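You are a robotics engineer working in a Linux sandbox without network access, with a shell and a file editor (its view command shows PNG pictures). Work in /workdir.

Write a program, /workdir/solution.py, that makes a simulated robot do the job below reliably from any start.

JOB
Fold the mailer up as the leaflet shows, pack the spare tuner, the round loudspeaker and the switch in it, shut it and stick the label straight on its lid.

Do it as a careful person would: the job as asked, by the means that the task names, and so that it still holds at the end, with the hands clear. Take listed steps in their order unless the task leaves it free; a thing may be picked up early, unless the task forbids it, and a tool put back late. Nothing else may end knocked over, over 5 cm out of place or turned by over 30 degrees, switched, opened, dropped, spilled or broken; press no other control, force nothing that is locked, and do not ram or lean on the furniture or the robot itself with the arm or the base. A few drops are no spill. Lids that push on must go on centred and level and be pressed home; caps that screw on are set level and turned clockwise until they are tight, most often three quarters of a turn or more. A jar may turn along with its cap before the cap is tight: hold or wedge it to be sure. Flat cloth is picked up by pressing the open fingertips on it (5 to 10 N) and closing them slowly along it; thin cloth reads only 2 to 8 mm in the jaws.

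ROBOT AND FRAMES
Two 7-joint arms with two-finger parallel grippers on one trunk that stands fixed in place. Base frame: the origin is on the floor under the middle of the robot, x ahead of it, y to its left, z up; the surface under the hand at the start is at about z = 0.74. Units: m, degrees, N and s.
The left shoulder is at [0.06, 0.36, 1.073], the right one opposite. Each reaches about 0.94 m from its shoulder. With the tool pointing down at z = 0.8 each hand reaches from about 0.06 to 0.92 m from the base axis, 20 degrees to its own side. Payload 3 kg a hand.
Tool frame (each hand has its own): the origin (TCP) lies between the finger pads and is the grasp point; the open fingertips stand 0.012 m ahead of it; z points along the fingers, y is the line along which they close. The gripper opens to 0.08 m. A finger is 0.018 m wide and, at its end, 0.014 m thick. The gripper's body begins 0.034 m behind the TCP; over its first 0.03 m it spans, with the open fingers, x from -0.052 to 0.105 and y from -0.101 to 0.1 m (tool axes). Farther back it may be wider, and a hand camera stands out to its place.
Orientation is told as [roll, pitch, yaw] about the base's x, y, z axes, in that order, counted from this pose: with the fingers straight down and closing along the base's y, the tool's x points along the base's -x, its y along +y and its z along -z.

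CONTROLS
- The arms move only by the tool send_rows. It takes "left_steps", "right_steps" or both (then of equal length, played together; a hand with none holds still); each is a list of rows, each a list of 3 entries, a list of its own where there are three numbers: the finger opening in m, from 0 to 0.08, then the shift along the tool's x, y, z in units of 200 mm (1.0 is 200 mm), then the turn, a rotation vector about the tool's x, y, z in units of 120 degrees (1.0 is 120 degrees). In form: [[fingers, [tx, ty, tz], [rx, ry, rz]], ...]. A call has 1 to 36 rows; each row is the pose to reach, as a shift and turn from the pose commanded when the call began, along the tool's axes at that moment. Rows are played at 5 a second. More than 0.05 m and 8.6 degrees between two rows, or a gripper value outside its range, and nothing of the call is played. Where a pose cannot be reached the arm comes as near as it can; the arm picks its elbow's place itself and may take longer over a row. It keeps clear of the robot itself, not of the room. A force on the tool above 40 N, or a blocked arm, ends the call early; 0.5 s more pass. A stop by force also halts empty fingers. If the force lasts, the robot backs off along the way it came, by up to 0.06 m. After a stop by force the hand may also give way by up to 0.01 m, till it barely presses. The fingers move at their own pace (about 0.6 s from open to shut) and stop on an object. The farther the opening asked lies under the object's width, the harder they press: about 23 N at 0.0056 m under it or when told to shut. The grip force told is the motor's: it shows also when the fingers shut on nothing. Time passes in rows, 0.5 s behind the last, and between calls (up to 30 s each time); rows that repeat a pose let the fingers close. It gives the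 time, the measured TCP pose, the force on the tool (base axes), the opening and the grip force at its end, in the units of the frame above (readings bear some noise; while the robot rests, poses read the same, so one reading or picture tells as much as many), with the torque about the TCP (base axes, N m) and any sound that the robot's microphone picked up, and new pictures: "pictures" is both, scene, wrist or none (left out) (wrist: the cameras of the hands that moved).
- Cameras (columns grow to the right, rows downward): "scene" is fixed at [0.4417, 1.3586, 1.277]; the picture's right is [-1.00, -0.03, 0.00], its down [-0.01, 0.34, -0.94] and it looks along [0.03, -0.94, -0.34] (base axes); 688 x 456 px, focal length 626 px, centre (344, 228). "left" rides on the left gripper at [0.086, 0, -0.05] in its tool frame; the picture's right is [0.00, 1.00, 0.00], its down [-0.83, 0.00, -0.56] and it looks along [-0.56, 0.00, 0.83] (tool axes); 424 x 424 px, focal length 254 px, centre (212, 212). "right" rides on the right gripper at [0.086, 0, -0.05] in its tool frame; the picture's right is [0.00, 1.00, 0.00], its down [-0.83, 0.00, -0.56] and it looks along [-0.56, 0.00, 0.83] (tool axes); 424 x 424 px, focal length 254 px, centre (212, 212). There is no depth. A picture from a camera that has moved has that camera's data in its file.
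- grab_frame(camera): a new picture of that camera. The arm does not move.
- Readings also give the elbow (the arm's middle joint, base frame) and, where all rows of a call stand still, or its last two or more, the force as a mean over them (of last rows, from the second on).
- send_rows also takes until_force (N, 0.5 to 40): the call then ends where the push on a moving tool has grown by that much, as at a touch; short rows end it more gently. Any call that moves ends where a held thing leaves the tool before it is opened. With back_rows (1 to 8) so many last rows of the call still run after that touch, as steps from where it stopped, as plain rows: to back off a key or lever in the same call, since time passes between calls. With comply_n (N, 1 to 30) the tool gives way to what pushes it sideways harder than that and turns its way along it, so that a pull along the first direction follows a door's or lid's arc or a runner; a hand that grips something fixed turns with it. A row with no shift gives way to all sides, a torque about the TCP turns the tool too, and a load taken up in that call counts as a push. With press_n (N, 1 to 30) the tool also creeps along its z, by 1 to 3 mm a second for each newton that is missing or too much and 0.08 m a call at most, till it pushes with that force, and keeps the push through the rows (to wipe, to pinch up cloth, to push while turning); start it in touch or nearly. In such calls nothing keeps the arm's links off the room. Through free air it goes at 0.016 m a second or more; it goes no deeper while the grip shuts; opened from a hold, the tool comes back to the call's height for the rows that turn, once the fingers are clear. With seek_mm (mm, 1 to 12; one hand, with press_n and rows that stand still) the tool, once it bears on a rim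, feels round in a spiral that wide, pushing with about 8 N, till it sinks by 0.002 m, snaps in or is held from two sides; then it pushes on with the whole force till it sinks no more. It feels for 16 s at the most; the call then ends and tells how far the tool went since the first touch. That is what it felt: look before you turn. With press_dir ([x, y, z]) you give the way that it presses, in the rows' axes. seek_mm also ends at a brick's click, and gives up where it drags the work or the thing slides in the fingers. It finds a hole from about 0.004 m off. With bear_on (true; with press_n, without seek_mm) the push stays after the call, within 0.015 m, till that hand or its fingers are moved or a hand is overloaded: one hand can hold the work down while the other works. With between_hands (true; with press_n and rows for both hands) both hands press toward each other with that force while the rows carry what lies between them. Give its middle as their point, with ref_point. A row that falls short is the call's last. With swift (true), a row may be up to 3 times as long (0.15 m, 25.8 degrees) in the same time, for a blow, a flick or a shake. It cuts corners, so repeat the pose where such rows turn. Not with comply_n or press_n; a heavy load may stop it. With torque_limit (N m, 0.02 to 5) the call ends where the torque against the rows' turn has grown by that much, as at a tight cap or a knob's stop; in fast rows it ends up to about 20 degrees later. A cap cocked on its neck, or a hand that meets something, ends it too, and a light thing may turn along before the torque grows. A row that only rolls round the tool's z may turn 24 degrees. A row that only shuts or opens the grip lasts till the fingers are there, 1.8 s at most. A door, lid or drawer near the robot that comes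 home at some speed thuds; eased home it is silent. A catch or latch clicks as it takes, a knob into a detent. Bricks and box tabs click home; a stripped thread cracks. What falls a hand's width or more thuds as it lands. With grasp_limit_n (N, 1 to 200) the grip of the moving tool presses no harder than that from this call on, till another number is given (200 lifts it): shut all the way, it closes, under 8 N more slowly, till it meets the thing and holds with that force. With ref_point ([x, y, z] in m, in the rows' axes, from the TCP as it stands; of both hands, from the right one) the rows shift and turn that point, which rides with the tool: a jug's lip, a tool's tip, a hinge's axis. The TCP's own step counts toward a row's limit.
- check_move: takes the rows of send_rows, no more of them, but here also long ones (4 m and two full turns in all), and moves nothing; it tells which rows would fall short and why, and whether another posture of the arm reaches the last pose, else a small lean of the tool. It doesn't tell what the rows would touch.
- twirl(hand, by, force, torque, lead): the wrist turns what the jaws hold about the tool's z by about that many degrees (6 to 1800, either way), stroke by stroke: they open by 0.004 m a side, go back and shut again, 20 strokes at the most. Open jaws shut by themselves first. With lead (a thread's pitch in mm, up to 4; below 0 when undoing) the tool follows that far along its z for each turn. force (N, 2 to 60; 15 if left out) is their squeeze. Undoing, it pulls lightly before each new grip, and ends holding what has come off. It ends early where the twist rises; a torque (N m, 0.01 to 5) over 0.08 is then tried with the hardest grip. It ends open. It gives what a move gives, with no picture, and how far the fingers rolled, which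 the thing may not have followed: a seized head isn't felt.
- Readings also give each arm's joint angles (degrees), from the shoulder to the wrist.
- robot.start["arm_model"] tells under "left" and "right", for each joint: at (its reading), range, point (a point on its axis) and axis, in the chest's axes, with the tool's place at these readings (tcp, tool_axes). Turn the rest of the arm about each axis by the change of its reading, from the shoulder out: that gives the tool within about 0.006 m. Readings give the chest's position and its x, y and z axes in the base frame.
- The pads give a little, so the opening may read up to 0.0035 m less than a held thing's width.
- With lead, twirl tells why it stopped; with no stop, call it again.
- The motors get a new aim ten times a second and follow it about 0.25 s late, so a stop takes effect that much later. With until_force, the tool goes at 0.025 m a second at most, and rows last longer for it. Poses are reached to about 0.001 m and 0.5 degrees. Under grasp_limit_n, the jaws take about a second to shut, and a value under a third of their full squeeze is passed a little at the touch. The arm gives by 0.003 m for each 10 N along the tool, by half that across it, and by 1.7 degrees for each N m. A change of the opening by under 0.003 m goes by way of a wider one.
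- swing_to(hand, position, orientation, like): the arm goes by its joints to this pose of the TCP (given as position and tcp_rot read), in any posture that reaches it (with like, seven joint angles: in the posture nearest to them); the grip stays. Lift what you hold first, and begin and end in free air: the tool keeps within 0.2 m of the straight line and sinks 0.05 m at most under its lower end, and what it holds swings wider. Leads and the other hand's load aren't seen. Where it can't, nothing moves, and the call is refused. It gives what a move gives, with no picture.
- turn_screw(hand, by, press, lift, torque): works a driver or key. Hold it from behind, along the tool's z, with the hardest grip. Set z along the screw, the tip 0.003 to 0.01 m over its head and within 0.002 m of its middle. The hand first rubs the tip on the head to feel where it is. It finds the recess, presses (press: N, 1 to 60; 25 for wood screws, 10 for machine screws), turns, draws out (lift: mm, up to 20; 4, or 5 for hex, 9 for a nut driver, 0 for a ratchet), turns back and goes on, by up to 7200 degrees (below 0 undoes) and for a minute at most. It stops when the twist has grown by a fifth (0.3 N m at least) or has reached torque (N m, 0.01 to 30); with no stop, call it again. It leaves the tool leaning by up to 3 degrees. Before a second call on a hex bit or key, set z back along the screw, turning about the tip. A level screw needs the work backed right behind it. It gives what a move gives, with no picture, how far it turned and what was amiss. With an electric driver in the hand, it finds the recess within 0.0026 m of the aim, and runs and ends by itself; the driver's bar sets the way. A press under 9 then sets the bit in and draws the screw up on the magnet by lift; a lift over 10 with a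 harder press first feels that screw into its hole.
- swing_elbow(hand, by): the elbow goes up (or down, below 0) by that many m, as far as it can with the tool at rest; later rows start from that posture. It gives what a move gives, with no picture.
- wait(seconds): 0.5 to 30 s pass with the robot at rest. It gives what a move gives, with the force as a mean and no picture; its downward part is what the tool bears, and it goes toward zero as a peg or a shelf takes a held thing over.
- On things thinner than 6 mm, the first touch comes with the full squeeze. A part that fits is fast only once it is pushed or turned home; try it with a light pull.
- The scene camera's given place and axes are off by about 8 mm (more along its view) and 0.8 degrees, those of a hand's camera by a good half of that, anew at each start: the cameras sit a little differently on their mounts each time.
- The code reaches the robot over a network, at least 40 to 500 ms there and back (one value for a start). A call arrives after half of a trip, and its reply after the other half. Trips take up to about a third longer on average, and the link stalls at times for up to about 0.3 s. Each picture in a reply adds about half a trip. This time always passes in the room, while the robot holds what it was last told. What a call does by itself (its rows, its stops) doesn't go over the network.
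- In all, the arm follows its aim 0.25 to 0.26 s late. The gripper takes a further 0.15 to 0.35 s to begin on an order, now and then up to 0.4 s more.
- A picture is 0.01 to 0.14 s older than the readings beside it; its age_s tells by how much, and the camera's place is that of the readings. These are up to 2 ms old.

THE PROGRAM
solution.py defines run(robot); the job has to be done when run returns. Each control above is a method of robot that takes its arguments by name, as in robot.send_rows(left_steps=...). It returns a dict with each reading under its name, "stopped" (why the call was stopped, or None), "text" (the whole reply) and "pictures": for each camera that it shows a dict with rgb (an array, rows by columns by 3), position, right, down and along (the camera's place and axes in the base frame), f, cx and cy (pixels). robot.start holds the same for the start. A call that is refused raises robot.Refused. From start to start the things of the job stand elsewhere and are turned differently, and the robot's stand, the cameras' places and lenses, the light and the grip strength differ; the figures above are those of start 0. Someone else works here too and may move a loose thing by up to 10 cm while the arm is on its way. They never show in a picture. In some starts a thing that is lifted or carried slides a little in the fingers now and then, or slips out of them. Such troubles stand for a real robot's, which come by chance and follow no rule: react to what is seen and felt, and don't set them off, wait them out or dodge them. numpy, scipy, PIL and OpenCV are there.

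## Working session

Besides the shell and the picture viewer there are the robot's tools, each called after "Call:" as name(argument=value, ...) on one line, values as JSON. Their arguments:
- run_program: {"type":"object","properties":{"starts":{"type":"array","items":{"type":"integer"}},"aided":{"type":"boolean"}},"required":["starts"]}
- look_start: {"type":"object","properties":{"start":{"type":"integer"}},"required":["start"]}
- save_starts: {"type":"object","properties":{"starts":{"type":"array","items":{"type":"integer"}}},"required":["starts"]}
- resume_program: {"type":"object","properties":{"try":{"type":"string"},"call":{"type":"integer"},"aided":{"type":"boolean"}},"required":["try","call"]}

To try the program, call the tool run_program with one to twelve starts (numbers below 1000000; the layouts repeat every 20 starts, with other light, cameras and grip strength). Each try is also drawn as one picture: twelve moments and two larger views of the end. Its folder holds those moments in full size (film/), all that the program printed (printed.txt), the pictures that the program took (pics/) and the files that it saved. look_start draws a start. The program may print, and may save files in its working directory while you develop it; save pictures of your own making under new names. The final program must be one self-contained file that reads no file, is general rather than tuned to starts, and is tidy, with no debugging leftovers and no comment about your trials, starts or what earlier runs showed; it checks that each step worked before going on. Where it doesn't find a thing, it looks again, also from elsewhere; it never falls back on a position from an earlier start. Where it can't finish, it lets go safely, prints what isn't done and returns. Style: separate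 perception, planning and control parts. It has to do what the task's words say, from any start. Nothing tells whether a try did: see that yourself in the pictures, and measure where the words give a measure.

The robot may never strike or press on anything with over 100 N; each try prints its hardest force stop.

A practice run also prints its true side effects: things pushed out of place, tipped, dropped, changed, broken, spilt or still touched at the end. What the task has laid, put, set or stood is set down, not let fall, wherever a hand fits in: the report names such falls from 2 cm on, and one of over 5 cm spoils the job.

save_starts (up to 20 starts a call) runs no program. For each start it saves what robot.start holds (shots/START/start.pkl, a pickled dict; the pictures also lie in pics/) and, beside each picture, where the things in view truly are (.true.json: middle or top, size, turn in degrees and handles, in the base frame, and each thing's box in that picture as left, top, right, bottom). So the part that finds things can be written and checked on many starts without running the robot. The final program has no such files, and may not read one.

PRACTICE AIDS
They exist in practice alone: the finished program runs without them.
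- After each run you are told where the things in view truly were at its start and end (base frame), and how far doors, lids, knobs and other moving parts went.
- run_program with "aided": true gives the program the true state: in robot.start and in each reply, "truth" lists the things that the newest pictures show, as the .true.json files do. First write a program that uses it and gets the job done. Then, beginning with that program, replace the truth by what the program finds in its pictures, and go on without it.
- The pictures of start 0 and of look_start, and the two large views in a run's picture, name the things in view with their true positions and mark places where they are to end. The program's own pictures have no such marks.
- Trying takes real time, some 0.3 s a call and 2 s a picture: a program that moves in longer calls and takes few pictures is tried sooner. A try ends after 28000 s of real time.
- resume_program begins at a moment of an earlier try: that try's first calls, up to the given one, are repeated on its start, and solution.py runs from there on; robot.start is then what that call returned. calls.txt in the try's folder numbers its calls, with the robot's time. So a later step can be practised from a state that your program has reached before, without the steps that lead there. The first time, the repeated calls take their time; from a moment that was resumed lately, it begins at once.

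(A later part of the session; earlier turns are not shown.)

```bash
cd /workdir; ls; ls dev; ls runs; cat dev/lib.py; echo ------; cat dev/x4.py
```

```text
dev
pics
runs
shots
solution.py
start0
view
hinges.py
lib.py
maps.py
mont.py
rect.py
summ.py
x0.py
x1.py
x2.py
x3.py
x4.py
x5.py
x6.py
x7.py
x8.py
002_start2
003_start2
004_start18
005_start18
006_start18
007_start18
008_start18
009_start18
010_start16
011_start16
012_start16
013_start16
014_start16
015_start16
016_start16
017_start16
018_start16
019_start16
020_start16
021_start16
022_start16
import numpy as np, json, pickle, cv2
from scipy.spatial.transform import Rotation as Rot
from PIL import Image
np.set_printoptions(precision=4,suppress=True,linewidth=200)
R0=np.diag([-1.,1,-1])
def rpy2R(r): return Rot.from_euler('xyz',r,degrees=True).as_matrix()@R0
def R2rpy(R): return Rot.from_matrix(R@R0.T).as_euler('xyz',degrees=True)
def rot(ax,deg):
    ax=np.array(ax,float); return Rot.from_rotvec(ax/np.linalg.norm(ax)*np.radians(deg)).as_matrix()
def Rx(d): return rot([1,0,0],d)
def Ry(d): return rot([0,1,0],d)
def Rz(d): return rot([0,0,1],d)
def V(*a): return np.array(a,float)
def unit(v): v=np.array(v,float); return v/np.linalg.norm(v)
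def axes(z,x):
    z=unit(z); x=np.array(x,float); x=unit(x-z*(x@z)); return np.array([x,np.cross(z,x),z]).T
CAMP=np.array([0.086,0,-0.05])
CAMR=np.array([[0,1,0],[-0.8264,0,-0.5632],[-0.5632,0,0.8264]]).T
def campose(pos,target,right):
    pos=np.array(pos,float)
    a=unit(np.array(target)-pos); r=np.array(right,float); r=unit(r-a*(r@a)); d=np.cross(a,r)
    R=np.array([r,d,a]).T@CAMR.T
    R=Rot.from_matrix(R).as_matrix()
    return pos-R@CAMP,R
H=('left','right')
def log(*a):
    with open('log.txt','a') as f: print(*a,file=f)
class Ctl:
    def __init__(s,robot):
        s.robot=robot; s.r=robot.start; s.cmd={}; s.g={}; s.truth={}; s.n=0
        for h in H: s.sync(h); s.g[h]=min(0.08,max(0,s.r[h+'_gripper_width']))
        s.note(s.r)
    def note(s,r):
        if 'left_position' in r:
            s.r=r
            with open('joints.txt','a') as f: print(json.dumps([s.n+1]+[r[h+k] for h in H for k in('_position','_tcp_rot','_joint angles')]),file=f)
        extra=[l for l in r['text'].split('\n') if not (l.split(':')[0].replace('left_','').replace('right_','') in ('clock','position','tcp_rot','ft_force','mean force','moment','gripper_width','gripper_force','joint angles','elbow','chest position','chest axes','taken','stops so far','still pressing with') or 'joints allow' in l)]
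        if extra: log('  #',s.n+1,' | '.join(extra)[:400])
        for t in r.get('truth') or []: s.truth[t['name']]=t
    def pose(s,h): return np.array(s.r[h+'_position']),rpy2R(s.r[h+'_tcp_rot'])
    def force(s,h): return np.array(s.r.get(h+'_mean force',s.r[h+'_ft_force']))
    def sync(s,h): s.cmd[h]=s.pose(h)
    def move(s,left=None,right=None,v=0.2,w=38,hold=0,pictures=None,**kw):
        """left/right: lists of (p,R[,g]) of equal length"""
        P={h:q for h,q in (('left',left),('right',right)) if q is not None}
        for h in P:
            if isinstance(P[h],tuple): P[h]=[P[h]]
        N=max(len(q) for q in P.values())
        seq={h:[] for h in P}; cur={h:(*s.cmd[h],s.g[h]) for h in P}
        for k in range(N):
            tg={}; n=1
            for h in P:
                q=P[h][min(k,len(P[h])-1)]
                tg[h]=(np.array(q[0],float),q[1],q[2] if len(q)>2 else cur[h][2])
                d=np.linalg.norm(tg[h][0]-cur[h][0]); a=np.degrees(Rot.from_matrix(cur[h][1].T@tg[h][1]).magnitude())
                n=max(n,int(np.ceil(d/(v/5)-1e-6)),int(np.ceil(a/(w/5)-1e-6)))
            for h in P:
                rv=Rot.from_matrix(cur[h][1].T@tg[h][1]).as_rotvec()
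                for i in range(1,n+1):
                    seq[h].append((cur[h][0]+(tg[h][0]-cur[h][0])*i/n,cur[h][1]@Rot.from_rotvec(rv*i/n).as_matrix(),cur[h][2]+(tg[h][2]-cur[h][2])*i/n))
                cur[h]=tg[h]
        for h in P: seq[h]+=[seq[h][-1]]*hold
        tot=len(seq[h]); i=0
        while i<tot:
            j=min(tot,i+36)
            for h in P:
                for k in range(i,j):
                    if np.degrees(Rot.from_matrix(s.cmd[h][1].T@seq[h][k][1]).magnitude())>170: j=min(j,k)
            args={}
            for h in P:
                p0,Ra=s.cmd[h]
                args[h+'_steps']=[[float(g),(Ra.T@(p-p0)/0.2).tolist(),(Rot.from_matrix(Ra.T@R).as_rotvec(degrees=True)/120).tolist()] for p,R,g in seq[h][i:j]]
            if j==tot and pictures: args['pictures']=pictures
            r=s.robot.send_rows(**args,**kw); s.note(r); s.n+=1
            for h in P:
                s.cmd[h]=seq[h][j-1][:2]; s.g[h]=seq[h][j-1][2]
            short=any('out of reach' in k for k in r)
            if short: r['stopped']='short'
            if r['stopped'] or 'press_n' in kw or 'comply_n' in kw:
                for h in P: s.sync(h)
            if r['stopped']:
                if 'until_force' not in kw: log('  STOP call',s.n,r['stopped'])
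                break
            i=j
        return r
    def grip(s,h,g,n=4,**kw):
        s.g[h]=g; return s.move(**{h:(*s.cmd[h],g)},hold=n-1,**kw)
    def grab(s,cam):
        r=s.robot.grab_frame(camera=cam); s.note(r); s.n+=1; return r
    def wait(s,t):
        r=s.robot.wait(seconds=t); s.note(r); s.n+=1; return r
    def err(s,h):
        p,R=s.pose(h); return (p-s.cmd[h][0])*1000,Rot.from_matrix(R@s.cmd[h][1].T).as_rotvec(degrees=True)
    def angles(s):
        ab=lambda n:''.join(w[0] for w in n.split()[1:]) if len(n.split())>2 else n.split()[1]
        return ' '.join(f"{ab(n)}={t['now']:.0f}" for n,t in sorted(s.truth.items()) if 'now' in t)
FLAT={'back wall':((0,81.2),(0,53.5)),'front wall':((0,-80.8),(0,-53.5)),'lid':((0,160.2),(0,108.5)),'tuck flap':((0,236.2),(0,212))}
for sd,sg in (('left',-1),('right',1)):
    for n,cc,pp in (('back ear',(113.2,79.7),(90,81.8)),('front ear',(113.2,-79.6),(90,-81.8)),('inner wall',(182.1,0),(155.1,0)),('lid wing',(101.9,161.2),(82,158.7)),('outer wall',(121,0),(93.2,0)),('wall top',(151.8,0),(148.2,0))):
        FLAT[sd+' '+n]=((sg*cc[0],cc[1]),(sg*pp[0],pp[1]))
def true_frame(c,flat=True):
    A=[(0,0)];B=[c.truth['mailer']['centre'][:2]]
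    for n,(cc,pp) in FLAT.items():
        t=c.truth.get('mailer '+n)
        if t and flat: A+=[cc,pp];B+=[t['centre'][:2],t['pivot'][:2]]
        elif t and n.split(' ',1)[-1] in('wall','outer wall'): A+=[pp];B+=[t['pivot'][:2]]
    A=np.array(A)/1000;B=np.array(B);a=A-A.mean(0);b=B-B.mean(0)
    yaw=np.degrees(np.arctan2((a[:,0]*b[:,1]-a[:,1]*b[:,0]).sum(),(a*b).sum())) if len(A)>2 else c.truth['mailer']['yaw']
    o=B.mean(0)-Rz(yaw)[:2,:2]@A.mean(0)
    return Frame(o,yaw)
class Frame:
    def __init__(s,o,yaw,z=0.74): s.o=V(o[0],o[1],z); s.yaw=yaw; s.R=Rz(yaw)
    def p(s,*q): return s.o+s.R@np.array(q,float).reshape(3)/1000
    def inv(s,p): return s.R.T@(np.array(p)-s.o)*1000
    def pose(s,q,R,tip=(0,0,0)):
        Rb=s.R@R; return s.p(*q)-Rb@np.array(tip,float)/1000,Rb
------
def run(robot):
    c=Ctl(robot); M=true_frame(c)
    def ang(n='front wall'): return c.truth.get('mailer '+n,{}).get('now')
    def rep(t,h='right'):
        log(t,M.inv(c.pose(h)[0]).round(1),'F',(M.R.T@c.force(h)).round(1),'fw',ang(),'bw',ang('back wall'),'lid',ang('lid'),'tk',ang('tuck flap'),M.inv(c.truth['mailer']['centre']).round(0),c.truth['mailer']['yaw'])
    RH=Rx(-8)@axes((0,0,-1),(0,1,0)); RP=axes((0,0,-1),(0,-1,0)); TIP=(-8.6,0,11.6)
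    hold=lambda z,y=22:(*M.pose((0,y,z),RH,(8,0,12)),0.08)
    def at(a,r):
        a=np.radians(a); return (*M.pose((0,-53.5-r*np.cos(a)-0.9*np.sin(a),1.5+r*np.sin(a)-0.9*np.cos(a)),RP,TIP),0.05)
    def side(a,off=0):
        t=np.radians(a)
        if a<=90: q=(0,-53.5-54.5*np.cos(t)-1.5*np.sin(t)+off,1.5+54.5*np.sin(t)-1.5*np.cos(t)-9)
        else: q=(0,-53.5-45.5*np.cos(t)-(1.5-off)*np.sin(t),1.5+45.5*np.sin(t)-(1.5-off)*np.cos(t))
        return (*M.pose(q,RP,TIP),0.05)
    up=lambda q,z:(q[0]+V(0,0,z/1000),q[1],q[2])
    def press(h,n=25): c.move(**{h:c.cmd[h]},hold=10,press_n=n,bear_on=True,press_dir=(c.cmd[h][1].T@V(0,0,-1)).tolist())
    c.move(left=hold(120),right=up(at(0,58.5),120)); c.move(left=hold(12),right=up(at(0,58.5),8))
    c.move(left=hold(3.5),right=up(at(0,58.5),-0.4),v=0.015); press('left')
    c.move(right=up(at(0,50),-0.2),v=0.005,hold=1); rep('press')
    c.move(right=[at(a,50) for a in range(3,46,3)],hold=0); rep('45')
    c.move(right=[at(36,53),at(26,57),at(15,62)],v=0.04); rep('rel')
    if ang()<10: return
    c.move(left=[hold(20),hold(20,130),hold(8,130)]); c.move(left=hold(3.5,130),v=0.02); press('left')
    a0=ang()
    c.move(right=[side(a0,-4),side(a0,2)],v=0.02,hold=1); rep('seat')
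    a=a0
    for th,T in ((90,0),(90,20),(128,0),(128,0),(128,25)):
        c.move(right=[side(x,2) for x in list(np.arange(a,th,8))+[th]],v=0.08,hold=1); rep(th)
        if T: c.wait(T); rep('held')
        b=th*0.5-5
        c.move(right=[side(x,-1) for x in list(np.arange(th,b,-8))+[b]],v=0.08,hold=1); rep('  rel'); a=b
    c.move(right=up(side(60,-8),60),left=hold(100,130)); c.grab('scene')
    M=Frame(c.truth['mailer']['centre'],M.yaw)
    RH2=axes((0,0,-1),(0,-1,0)); RB=axes((0,0,-1),(0,1,0))
    h2=lambda z,y=-8:(*M.pose((0,y,z),RH2,(0,0,12)),0.08)
    def bk(a,r):
        a=np.radians(a); return (*M.pose((0,53.5+r*np.cos(a)+1.3*np.sin(a),1.5+r*np.sin(a)-1.3*np.cos(a)),RB,(-8.6,0,12)),0.05)
    c.move(left=[up(bk(0,211),100),up(bk(0,211),8)],right=[h2(100),h2(10)])
    c.move(left=up(bk(0,211),-0.6),right=h2(3.5),v=0.015); press('right')
    c.move(left=up(bk(0,204),-0.4),v=0.005,hold=1); rep('press','left')
    c.move(left=[bk(a,204-a*0.15) for a in range(1,11)],hold=0); rep('10','left')
    c.move(left=[bk(a,202) for a in range(12,41,2)],hold=0); rep('40','left')
    c.move(left=[bk(a,201) for a in range(43,77,3)],hold=0,pictures='scene'); rep('76','left')
    c.move(right=[h2(30),h2(90,-30),h2(120,-220)]); rep('free','left')
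    for t0,t1 in ((80,100),(104,120),(124,140),(143,152)):
        c.move(left=[bk(a,200) for a in range(t0,t1+1,3)],hold=0,pictures='scene'); rep(t1,'left')
    c.move(left=[bk(a,203) for a in range(148,70,-4)]+[bk(70,230)],pictures='scene'); rep('rel','left')
```

View /workdir/start0/pics/000_scene.png

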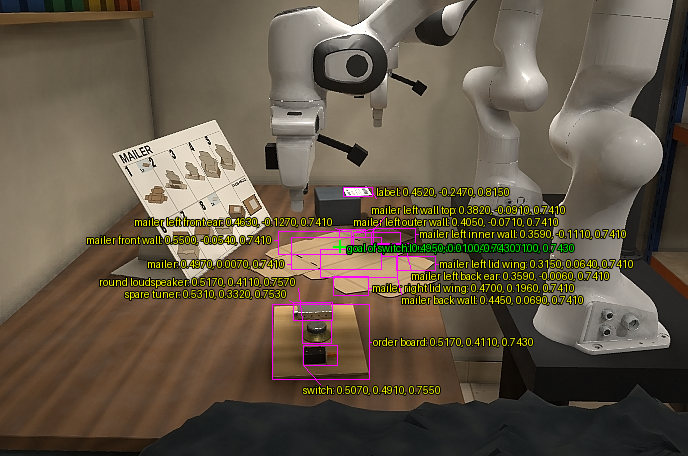

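```bash
cd /workdir; ls view; cat dev/maps.py; cat dev/rect.py; cat dev/mont.py
```

```text
m.png
m2.png
maps.png
scenes0.png
scenes12.png
scenes18.png
scenes6.png
import json,pickle,numpy as np,cv2
def things(s):
    T={}
    for c in ['scene','left','right']:
        for t in json.load(open(f'shots/{s}/pics/000_{c}.true.json'))['things']: T[t['name']]=t
    return T
half=[(0,-108),(90,-106),(114,-104.5),(138,-89),(138,-55),(207,-48),(207,48),(138,55),(138,89),(114,104.5),(82,108),(112,131),(126,154),(126,189),(82,205),(77,212),(77,245),(60,260),(0,260)]
OUT=np.array(half+[(-x,y) for x,y in half[::-1]])/1000
if __name__=='__main__':
  ims=[];names=set()
  for s in range(20):
    T=things(s); im=np.full((330,400,3),255,np.uint8); names|={n for n in T if not n.startswith('mailer')}
    px=lambda P:np.stack([200-P[:,1]*300,320-P[:,0]*300],-1).astype(np.int32)
    def R(y): y=np.radians(y); return np.array([[np.cos(y),-np.sin(y)],[np.sin(y),np.cos(y)]])
    for v in np.arange(0,1.05,0.1): cv2.line(im,(0,int(320-v*300)),(400,int(320-v*300)),(230,230,230))
    for v in np.arange(-.6,.65,0.1): cv2.line(im,(int(200-v*300),0),(int(200-v*300),330),(230,230,230))
    m=T['mailer']; cv2.polylines(im,[px(OUT@R(m['yaw']).T+m['centre'][:2])],True,(0,80,160),1)
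    for n,t in T.items():
        if n.startswith('mailer ') or 'size' not in t: continue
        c=t.get('centre',t.get('top')); b=np.array([[1,1],[1,-1],[-1,-1],[-1,1]])*np.array(t['size'][:2])/2
        cv2.polylines(im,[px(b@R(t['yaw']).T+c[:2])],True,(200,0,0),1)
    for y in(.36,-.36): cv2.circle(im,tuple(px(np.array([[.06,y]]))[0].tolist()),6,(0,0,0))
    cv2.putText(im,str(s),(4,16),0,0.6,(0,0,0),1); cv2.rectangle(im,(0,0),(399,329),(0,0,0)); ims.append(im)
  cv2.imwrite('view/maps.png',np.vstack([np.hstack(ims[i*5:i*5+5]) for i in range(4)])); print(names)
import numpy as np, cv2, json, sys
from PIL import Image
def load(f):
    cam=json.load(open(f.replace('.png','.json'))); cam={k:np.array(v) if isinstance(v,list) else v for k,v in cam.items()}
    cam['rgb']=np.array(Image.open(f).convert('RGB')); return cam
def proj(cam,P):
    d=P-cam['position']; z=d@cam['along']
    return np.stack([cam['cx']+cam['f']*(d@cam['right'])/z,cam['cy']+cam['f']*(d@cam['down'])/z],-1)
def rectify(cam,o,yaw,x0,x1,y0,y1,s,z=0.743):
    X,Y=np.meshgrid(np.arange(x0,x1,1/s),np.arange(y1,y0,-1/s)); a=np.radians(yaw)
    P=np.stack([o[0]+(np.cos(a)*X-np.sin(a)*Y)/1000,o[1]+(np.sin(a)*X+np.cos(a)*Y)/1000,X*0+z],-1)
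    uv=proj(cam,P).astype(np.float32)-0.5
    return cv2.remap(cam['rgb'],uv[...,0],uv[...,1],cv2.INTER_CUBIC)
def grid(im,x0,y1,s,step=10):
    im=im.copy(); ov=im.copy()
    for x in range(int(np.ceil(x0/step))*step,int(x0+im.shape[1]/s),step):
        cv2.line(ov,(int((x-x0)*s),0),(int((x-x0)*s),im.shape[0]),(0,255,255),1)
        if x%20==0: cv2.putText(im,str(x),(int((x-x0)*s)+2,12),0,0.4,(255,255,0),1)
    for y in range(int(y1//step)*step,int(y1-im.shape[0]/s),-step):
        cv2.line(ov,(0,int((y1-y)*s)),(im.shape[1],int((y1-y)*s)),(0,255,255),1)
        if y%20==0: cv2.putText(im,str(y),(2,int((y1-y)*s)-2),0,0.4,(255,255,0),1)
    return cv2.addWeighted(im,0.8,ov,0.2,0)
import sys
from PIL import Image, ImageDraw
def mont(files,out,cols=3,scale=1.0,crop=None):
    ims=[Image.open(f).convert('RGB') for f in files]
    if crop: ims=[i.crop(crop) for i in ims]
    ims=[i.resize((int(i.width*scale),int(i.height*scale)),Image.LANCZOS) for i in ims]
    w=max(i.width for i in ims); h=max(i.height for i in ims); rows=(len(ims)+cols-1)//cols
    W=Image.new('RGB',(w*cols,h*rows))
    for k,i in enumerate(ims):
        ImageDraw.Draw(i).text((3,3),files[k].split('/')[-1],fill=(255,255,0))
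        W.paste(i,((k%cols)*w,(k//cols)*h))
    W.save(out)
if __name__=='__main__':
    mont(sys.argv[4:],sys.argv[1],int(sys.argv[2]),float(sys.argv[3]))
```

View /workdir/view/maps.png

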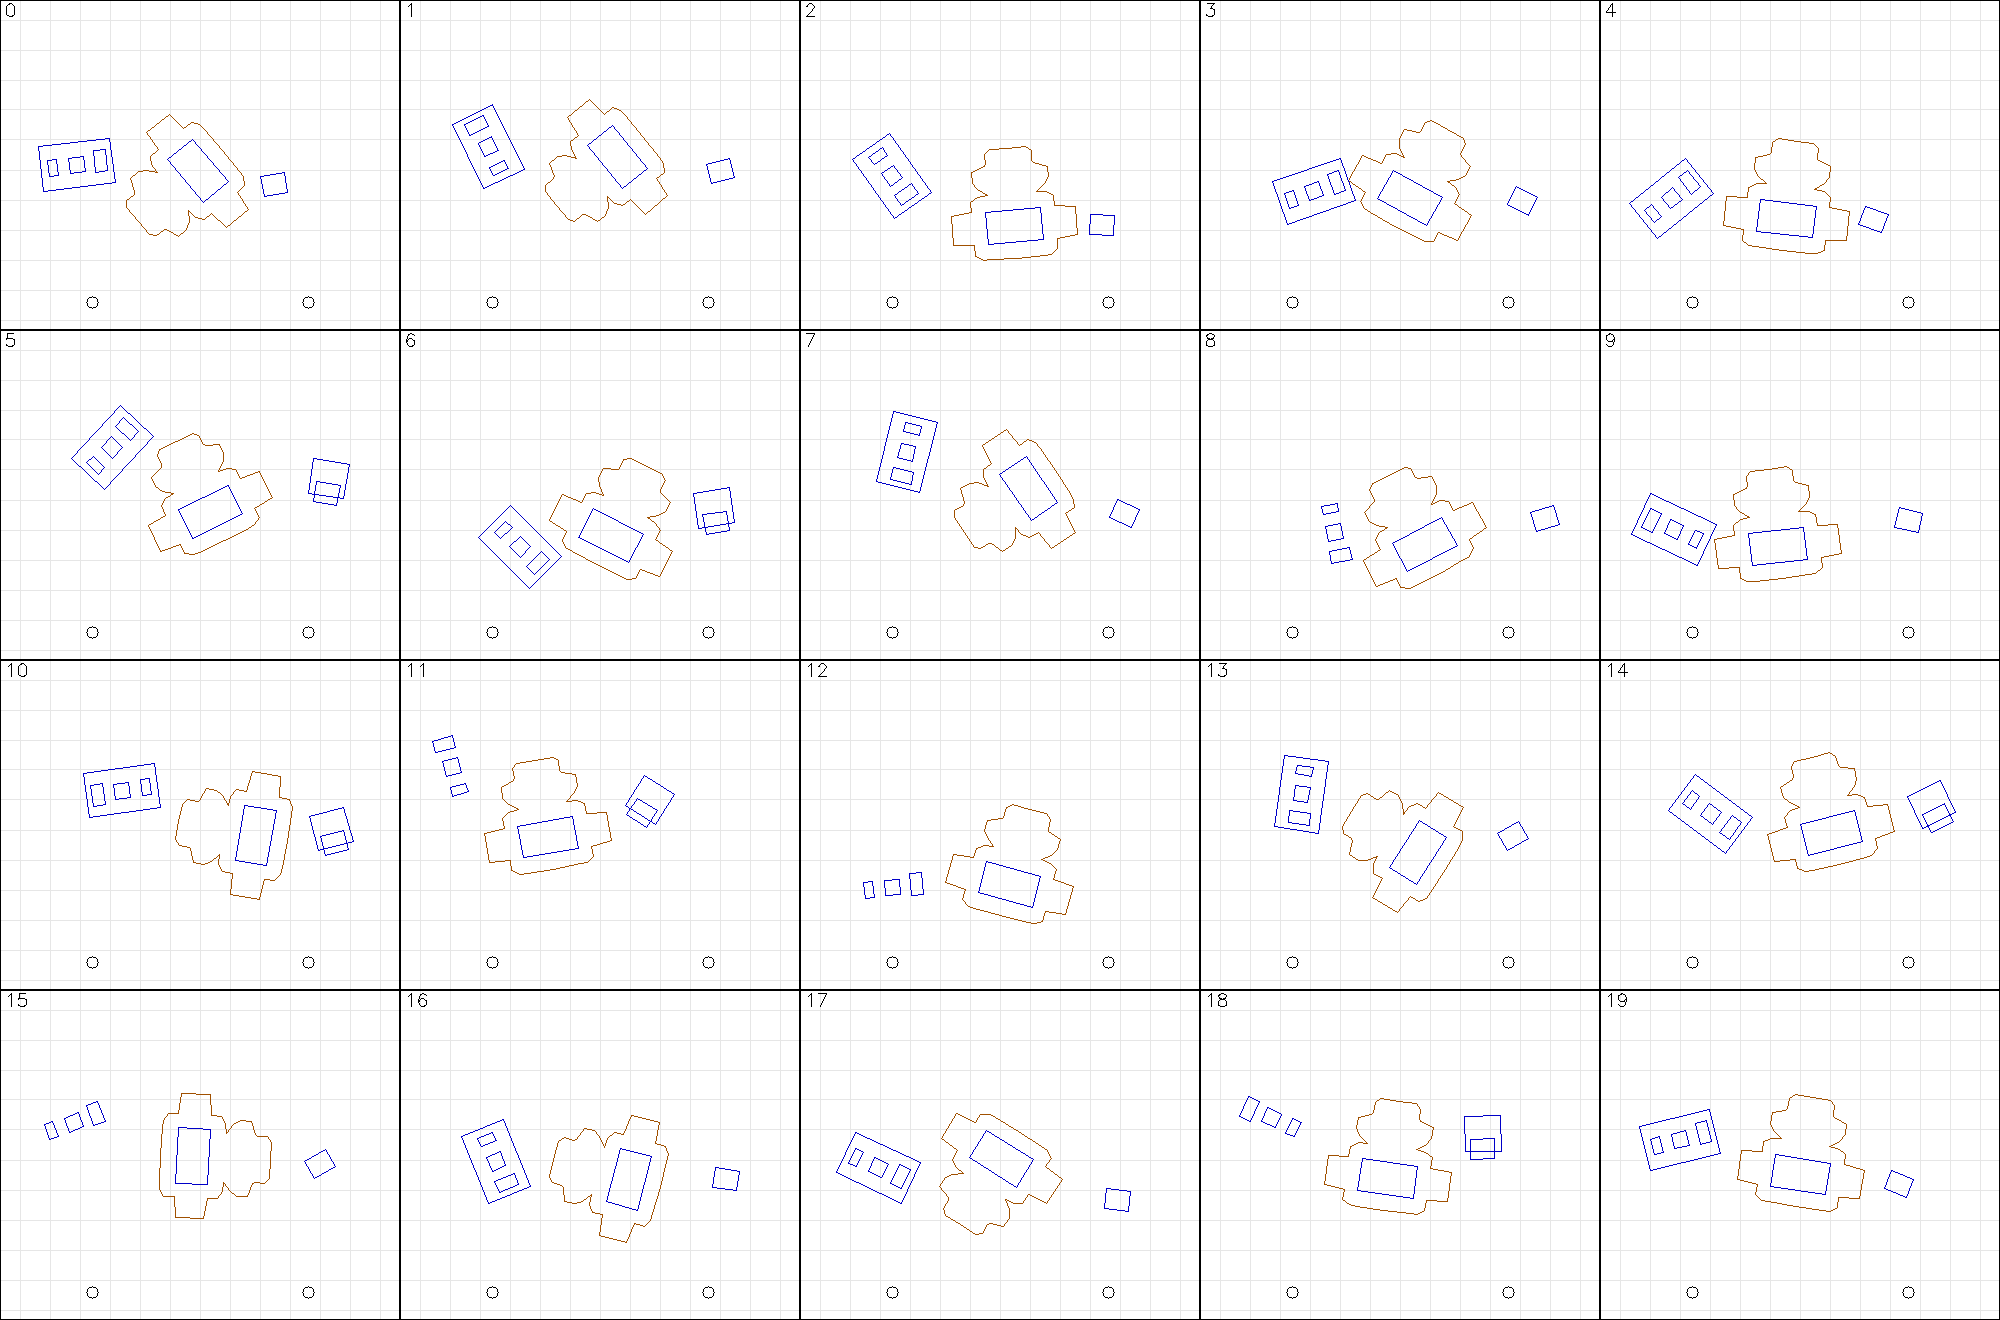

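```bash
cd /workdir; ls runs/002_start2/pics runs/003_start2/pics runs/004_start18/pics | grep png | head -60; ls pics | head; cat shots/16/pics/000_scene.true.json | head -c 2500
```

```text
000_left.png
000_right.png
000_scene.png
001_right.png
002_right.png
003_right.png
005_right.png
006_right.png
007_right.png
009_right.png
010_right.png
011_right.png
000_left.png
000_right.png
000_scene.png
002_left.png
005_left.png
007_left.png
010_left.png
012_left.png
015_left.png
017_scene.png
000_left.png
000_right.png
000_scene.png
010_scene.png
011_scene.png
012_scene.png
013_scene.png
014_scene.png
015_scene.png
016_scene.png
017_scene.png
018_scene.png
021_scene.png
022_scene.png
023_scene.png
024_scene.png
025_scene.png
026_scene.png
027_scene.png
030_scene.png
{"time_s": 0.0, "things": [{"name": "mailer", "centre": [0.436, -0.097, 0.741], "size": [0.186, 0.107, 0.003], "yaw": -15.0, "tilt": 0, "foot_top_z": [0.74, 0.743], "box": [335, 255, 431, 286]}, {"name": "spare tuner", "centre": [0.423, 0.311, 0.753], "size": [0.04, 0.071, 0.015], "yaw": -158.0, "tilt": 0, "foot_top_z": [0.746, 0.761], "box": [325, 343, 354, 372]}, {"name": "mailer inside", "top": [0.437, -0.093, 0.743], "size": [0.142, 0.08], "yaw": -15.0}, {"name": "round loudspeaker", "centre": [0.495, 0.346, 0.757], "size": [0.05, 0.05, 0.022], "yaw": 112.0, "tilt": 0, "foot_top_z": [0.746, 0.768], "box": [273, 348, 305, 373]}, {"name": "switch", "centre": [0.569, 0.377, 0.755], "size": [0.054, 0.03, 0.019], "yaw": 112.0, "tilt": 0, "foot_top_z": [0.746, 0.765], "box": [227, 349, 248, 374]}, {"name": "label", "centre": [0.436, -0.42, 0.815], "size": [0.08, 0.066, 0.0], "yaw": -99.0, "tilt": 0, "foot_top_z": [0.815, 0.816], "box": [391, 194, 424, 204]}, {"name": "mailer right outer wall", "centre": [0.553, -0.127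, 0.741], "moves": "turns", "axis": [-0.25, -0.97, 0.0], "pivot": [0.526, -0.12, 0.741], "now": -0.0, "shut_open": [90.0, 0.0], "box": [313, 251, 357, 270]}, {"name": "mailer right wall top", "centre": [0.583, -0.135, 0.741], "moves": "turns", "axis": [-0.25, -0.97, 0.0], "pivot": [0.579, -0.134, 0.741], "now": 0.0, "shut_open": [90.0, 0.0], "box": [312, 251, 336, 266]}, {"name": "mailer right front ear", "centre": [0.525, -0.203, 0.741], "handles": [[0.544, -0.203, 0.741]], "moves": "turns", "axis": [-0.25, -0.97, 0.0], "pivot": [0.502, -0.199, 0.741], "now": -0.0, "shut_open": [90.0, 0.0], "box": [342, 247, 369, 255]}, {"name": "mailer right inner wall", "centre": [0.612, -0.143, 0.741], "handles": [[0.631, -0.148, 0.741]], "moves": "turns", "axis": [-0.25, -0.97, 0.0], "pivot": [0.586, -0.136, 0.741], "now": 0.0, "shut_open": [90.0, 0.0], "box": [293, 248, 333, 265]}, {"name": "mailer right back ear", "centre": [0.566, -0.048, 0.741], "handles": [[0.582, -0.057, 0.741]], "moves": "turns", "axis": [-0.25, -0.97, 0.0], "pivot": [0.543, -0.041, 0.741], "now": 0.0, "shut_open": [90.0, 0.0], "box": [308, 267, 335, 279]}, {"name": "mailer front wall", "centre": [0.415, -0.175, 0.741], "moves": "turns", "axis": [-0.97, 0.25, 0.0], "pivot": [0.422, -0.149, 0.741], "now": 0.0, "shut_open": [90.0, 0.0], "box": [360, 248, 440, 268]}, {"name": "mailer back wall", "centre": [0.456, -0.018, 0.741], "moves": "turns", "axis": [0.97, -0.25, 0.0], "pivot": [0.
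```

```bash
cd /workdir; python dev/mont.py view/m.png 4 1.0 runs/002_start2/pics/0{01,03,05,07,09,11}_right.png runs/003_start2/pics/0{02,05,07,10,12,15}_left.png
```

```text
(no output)
```

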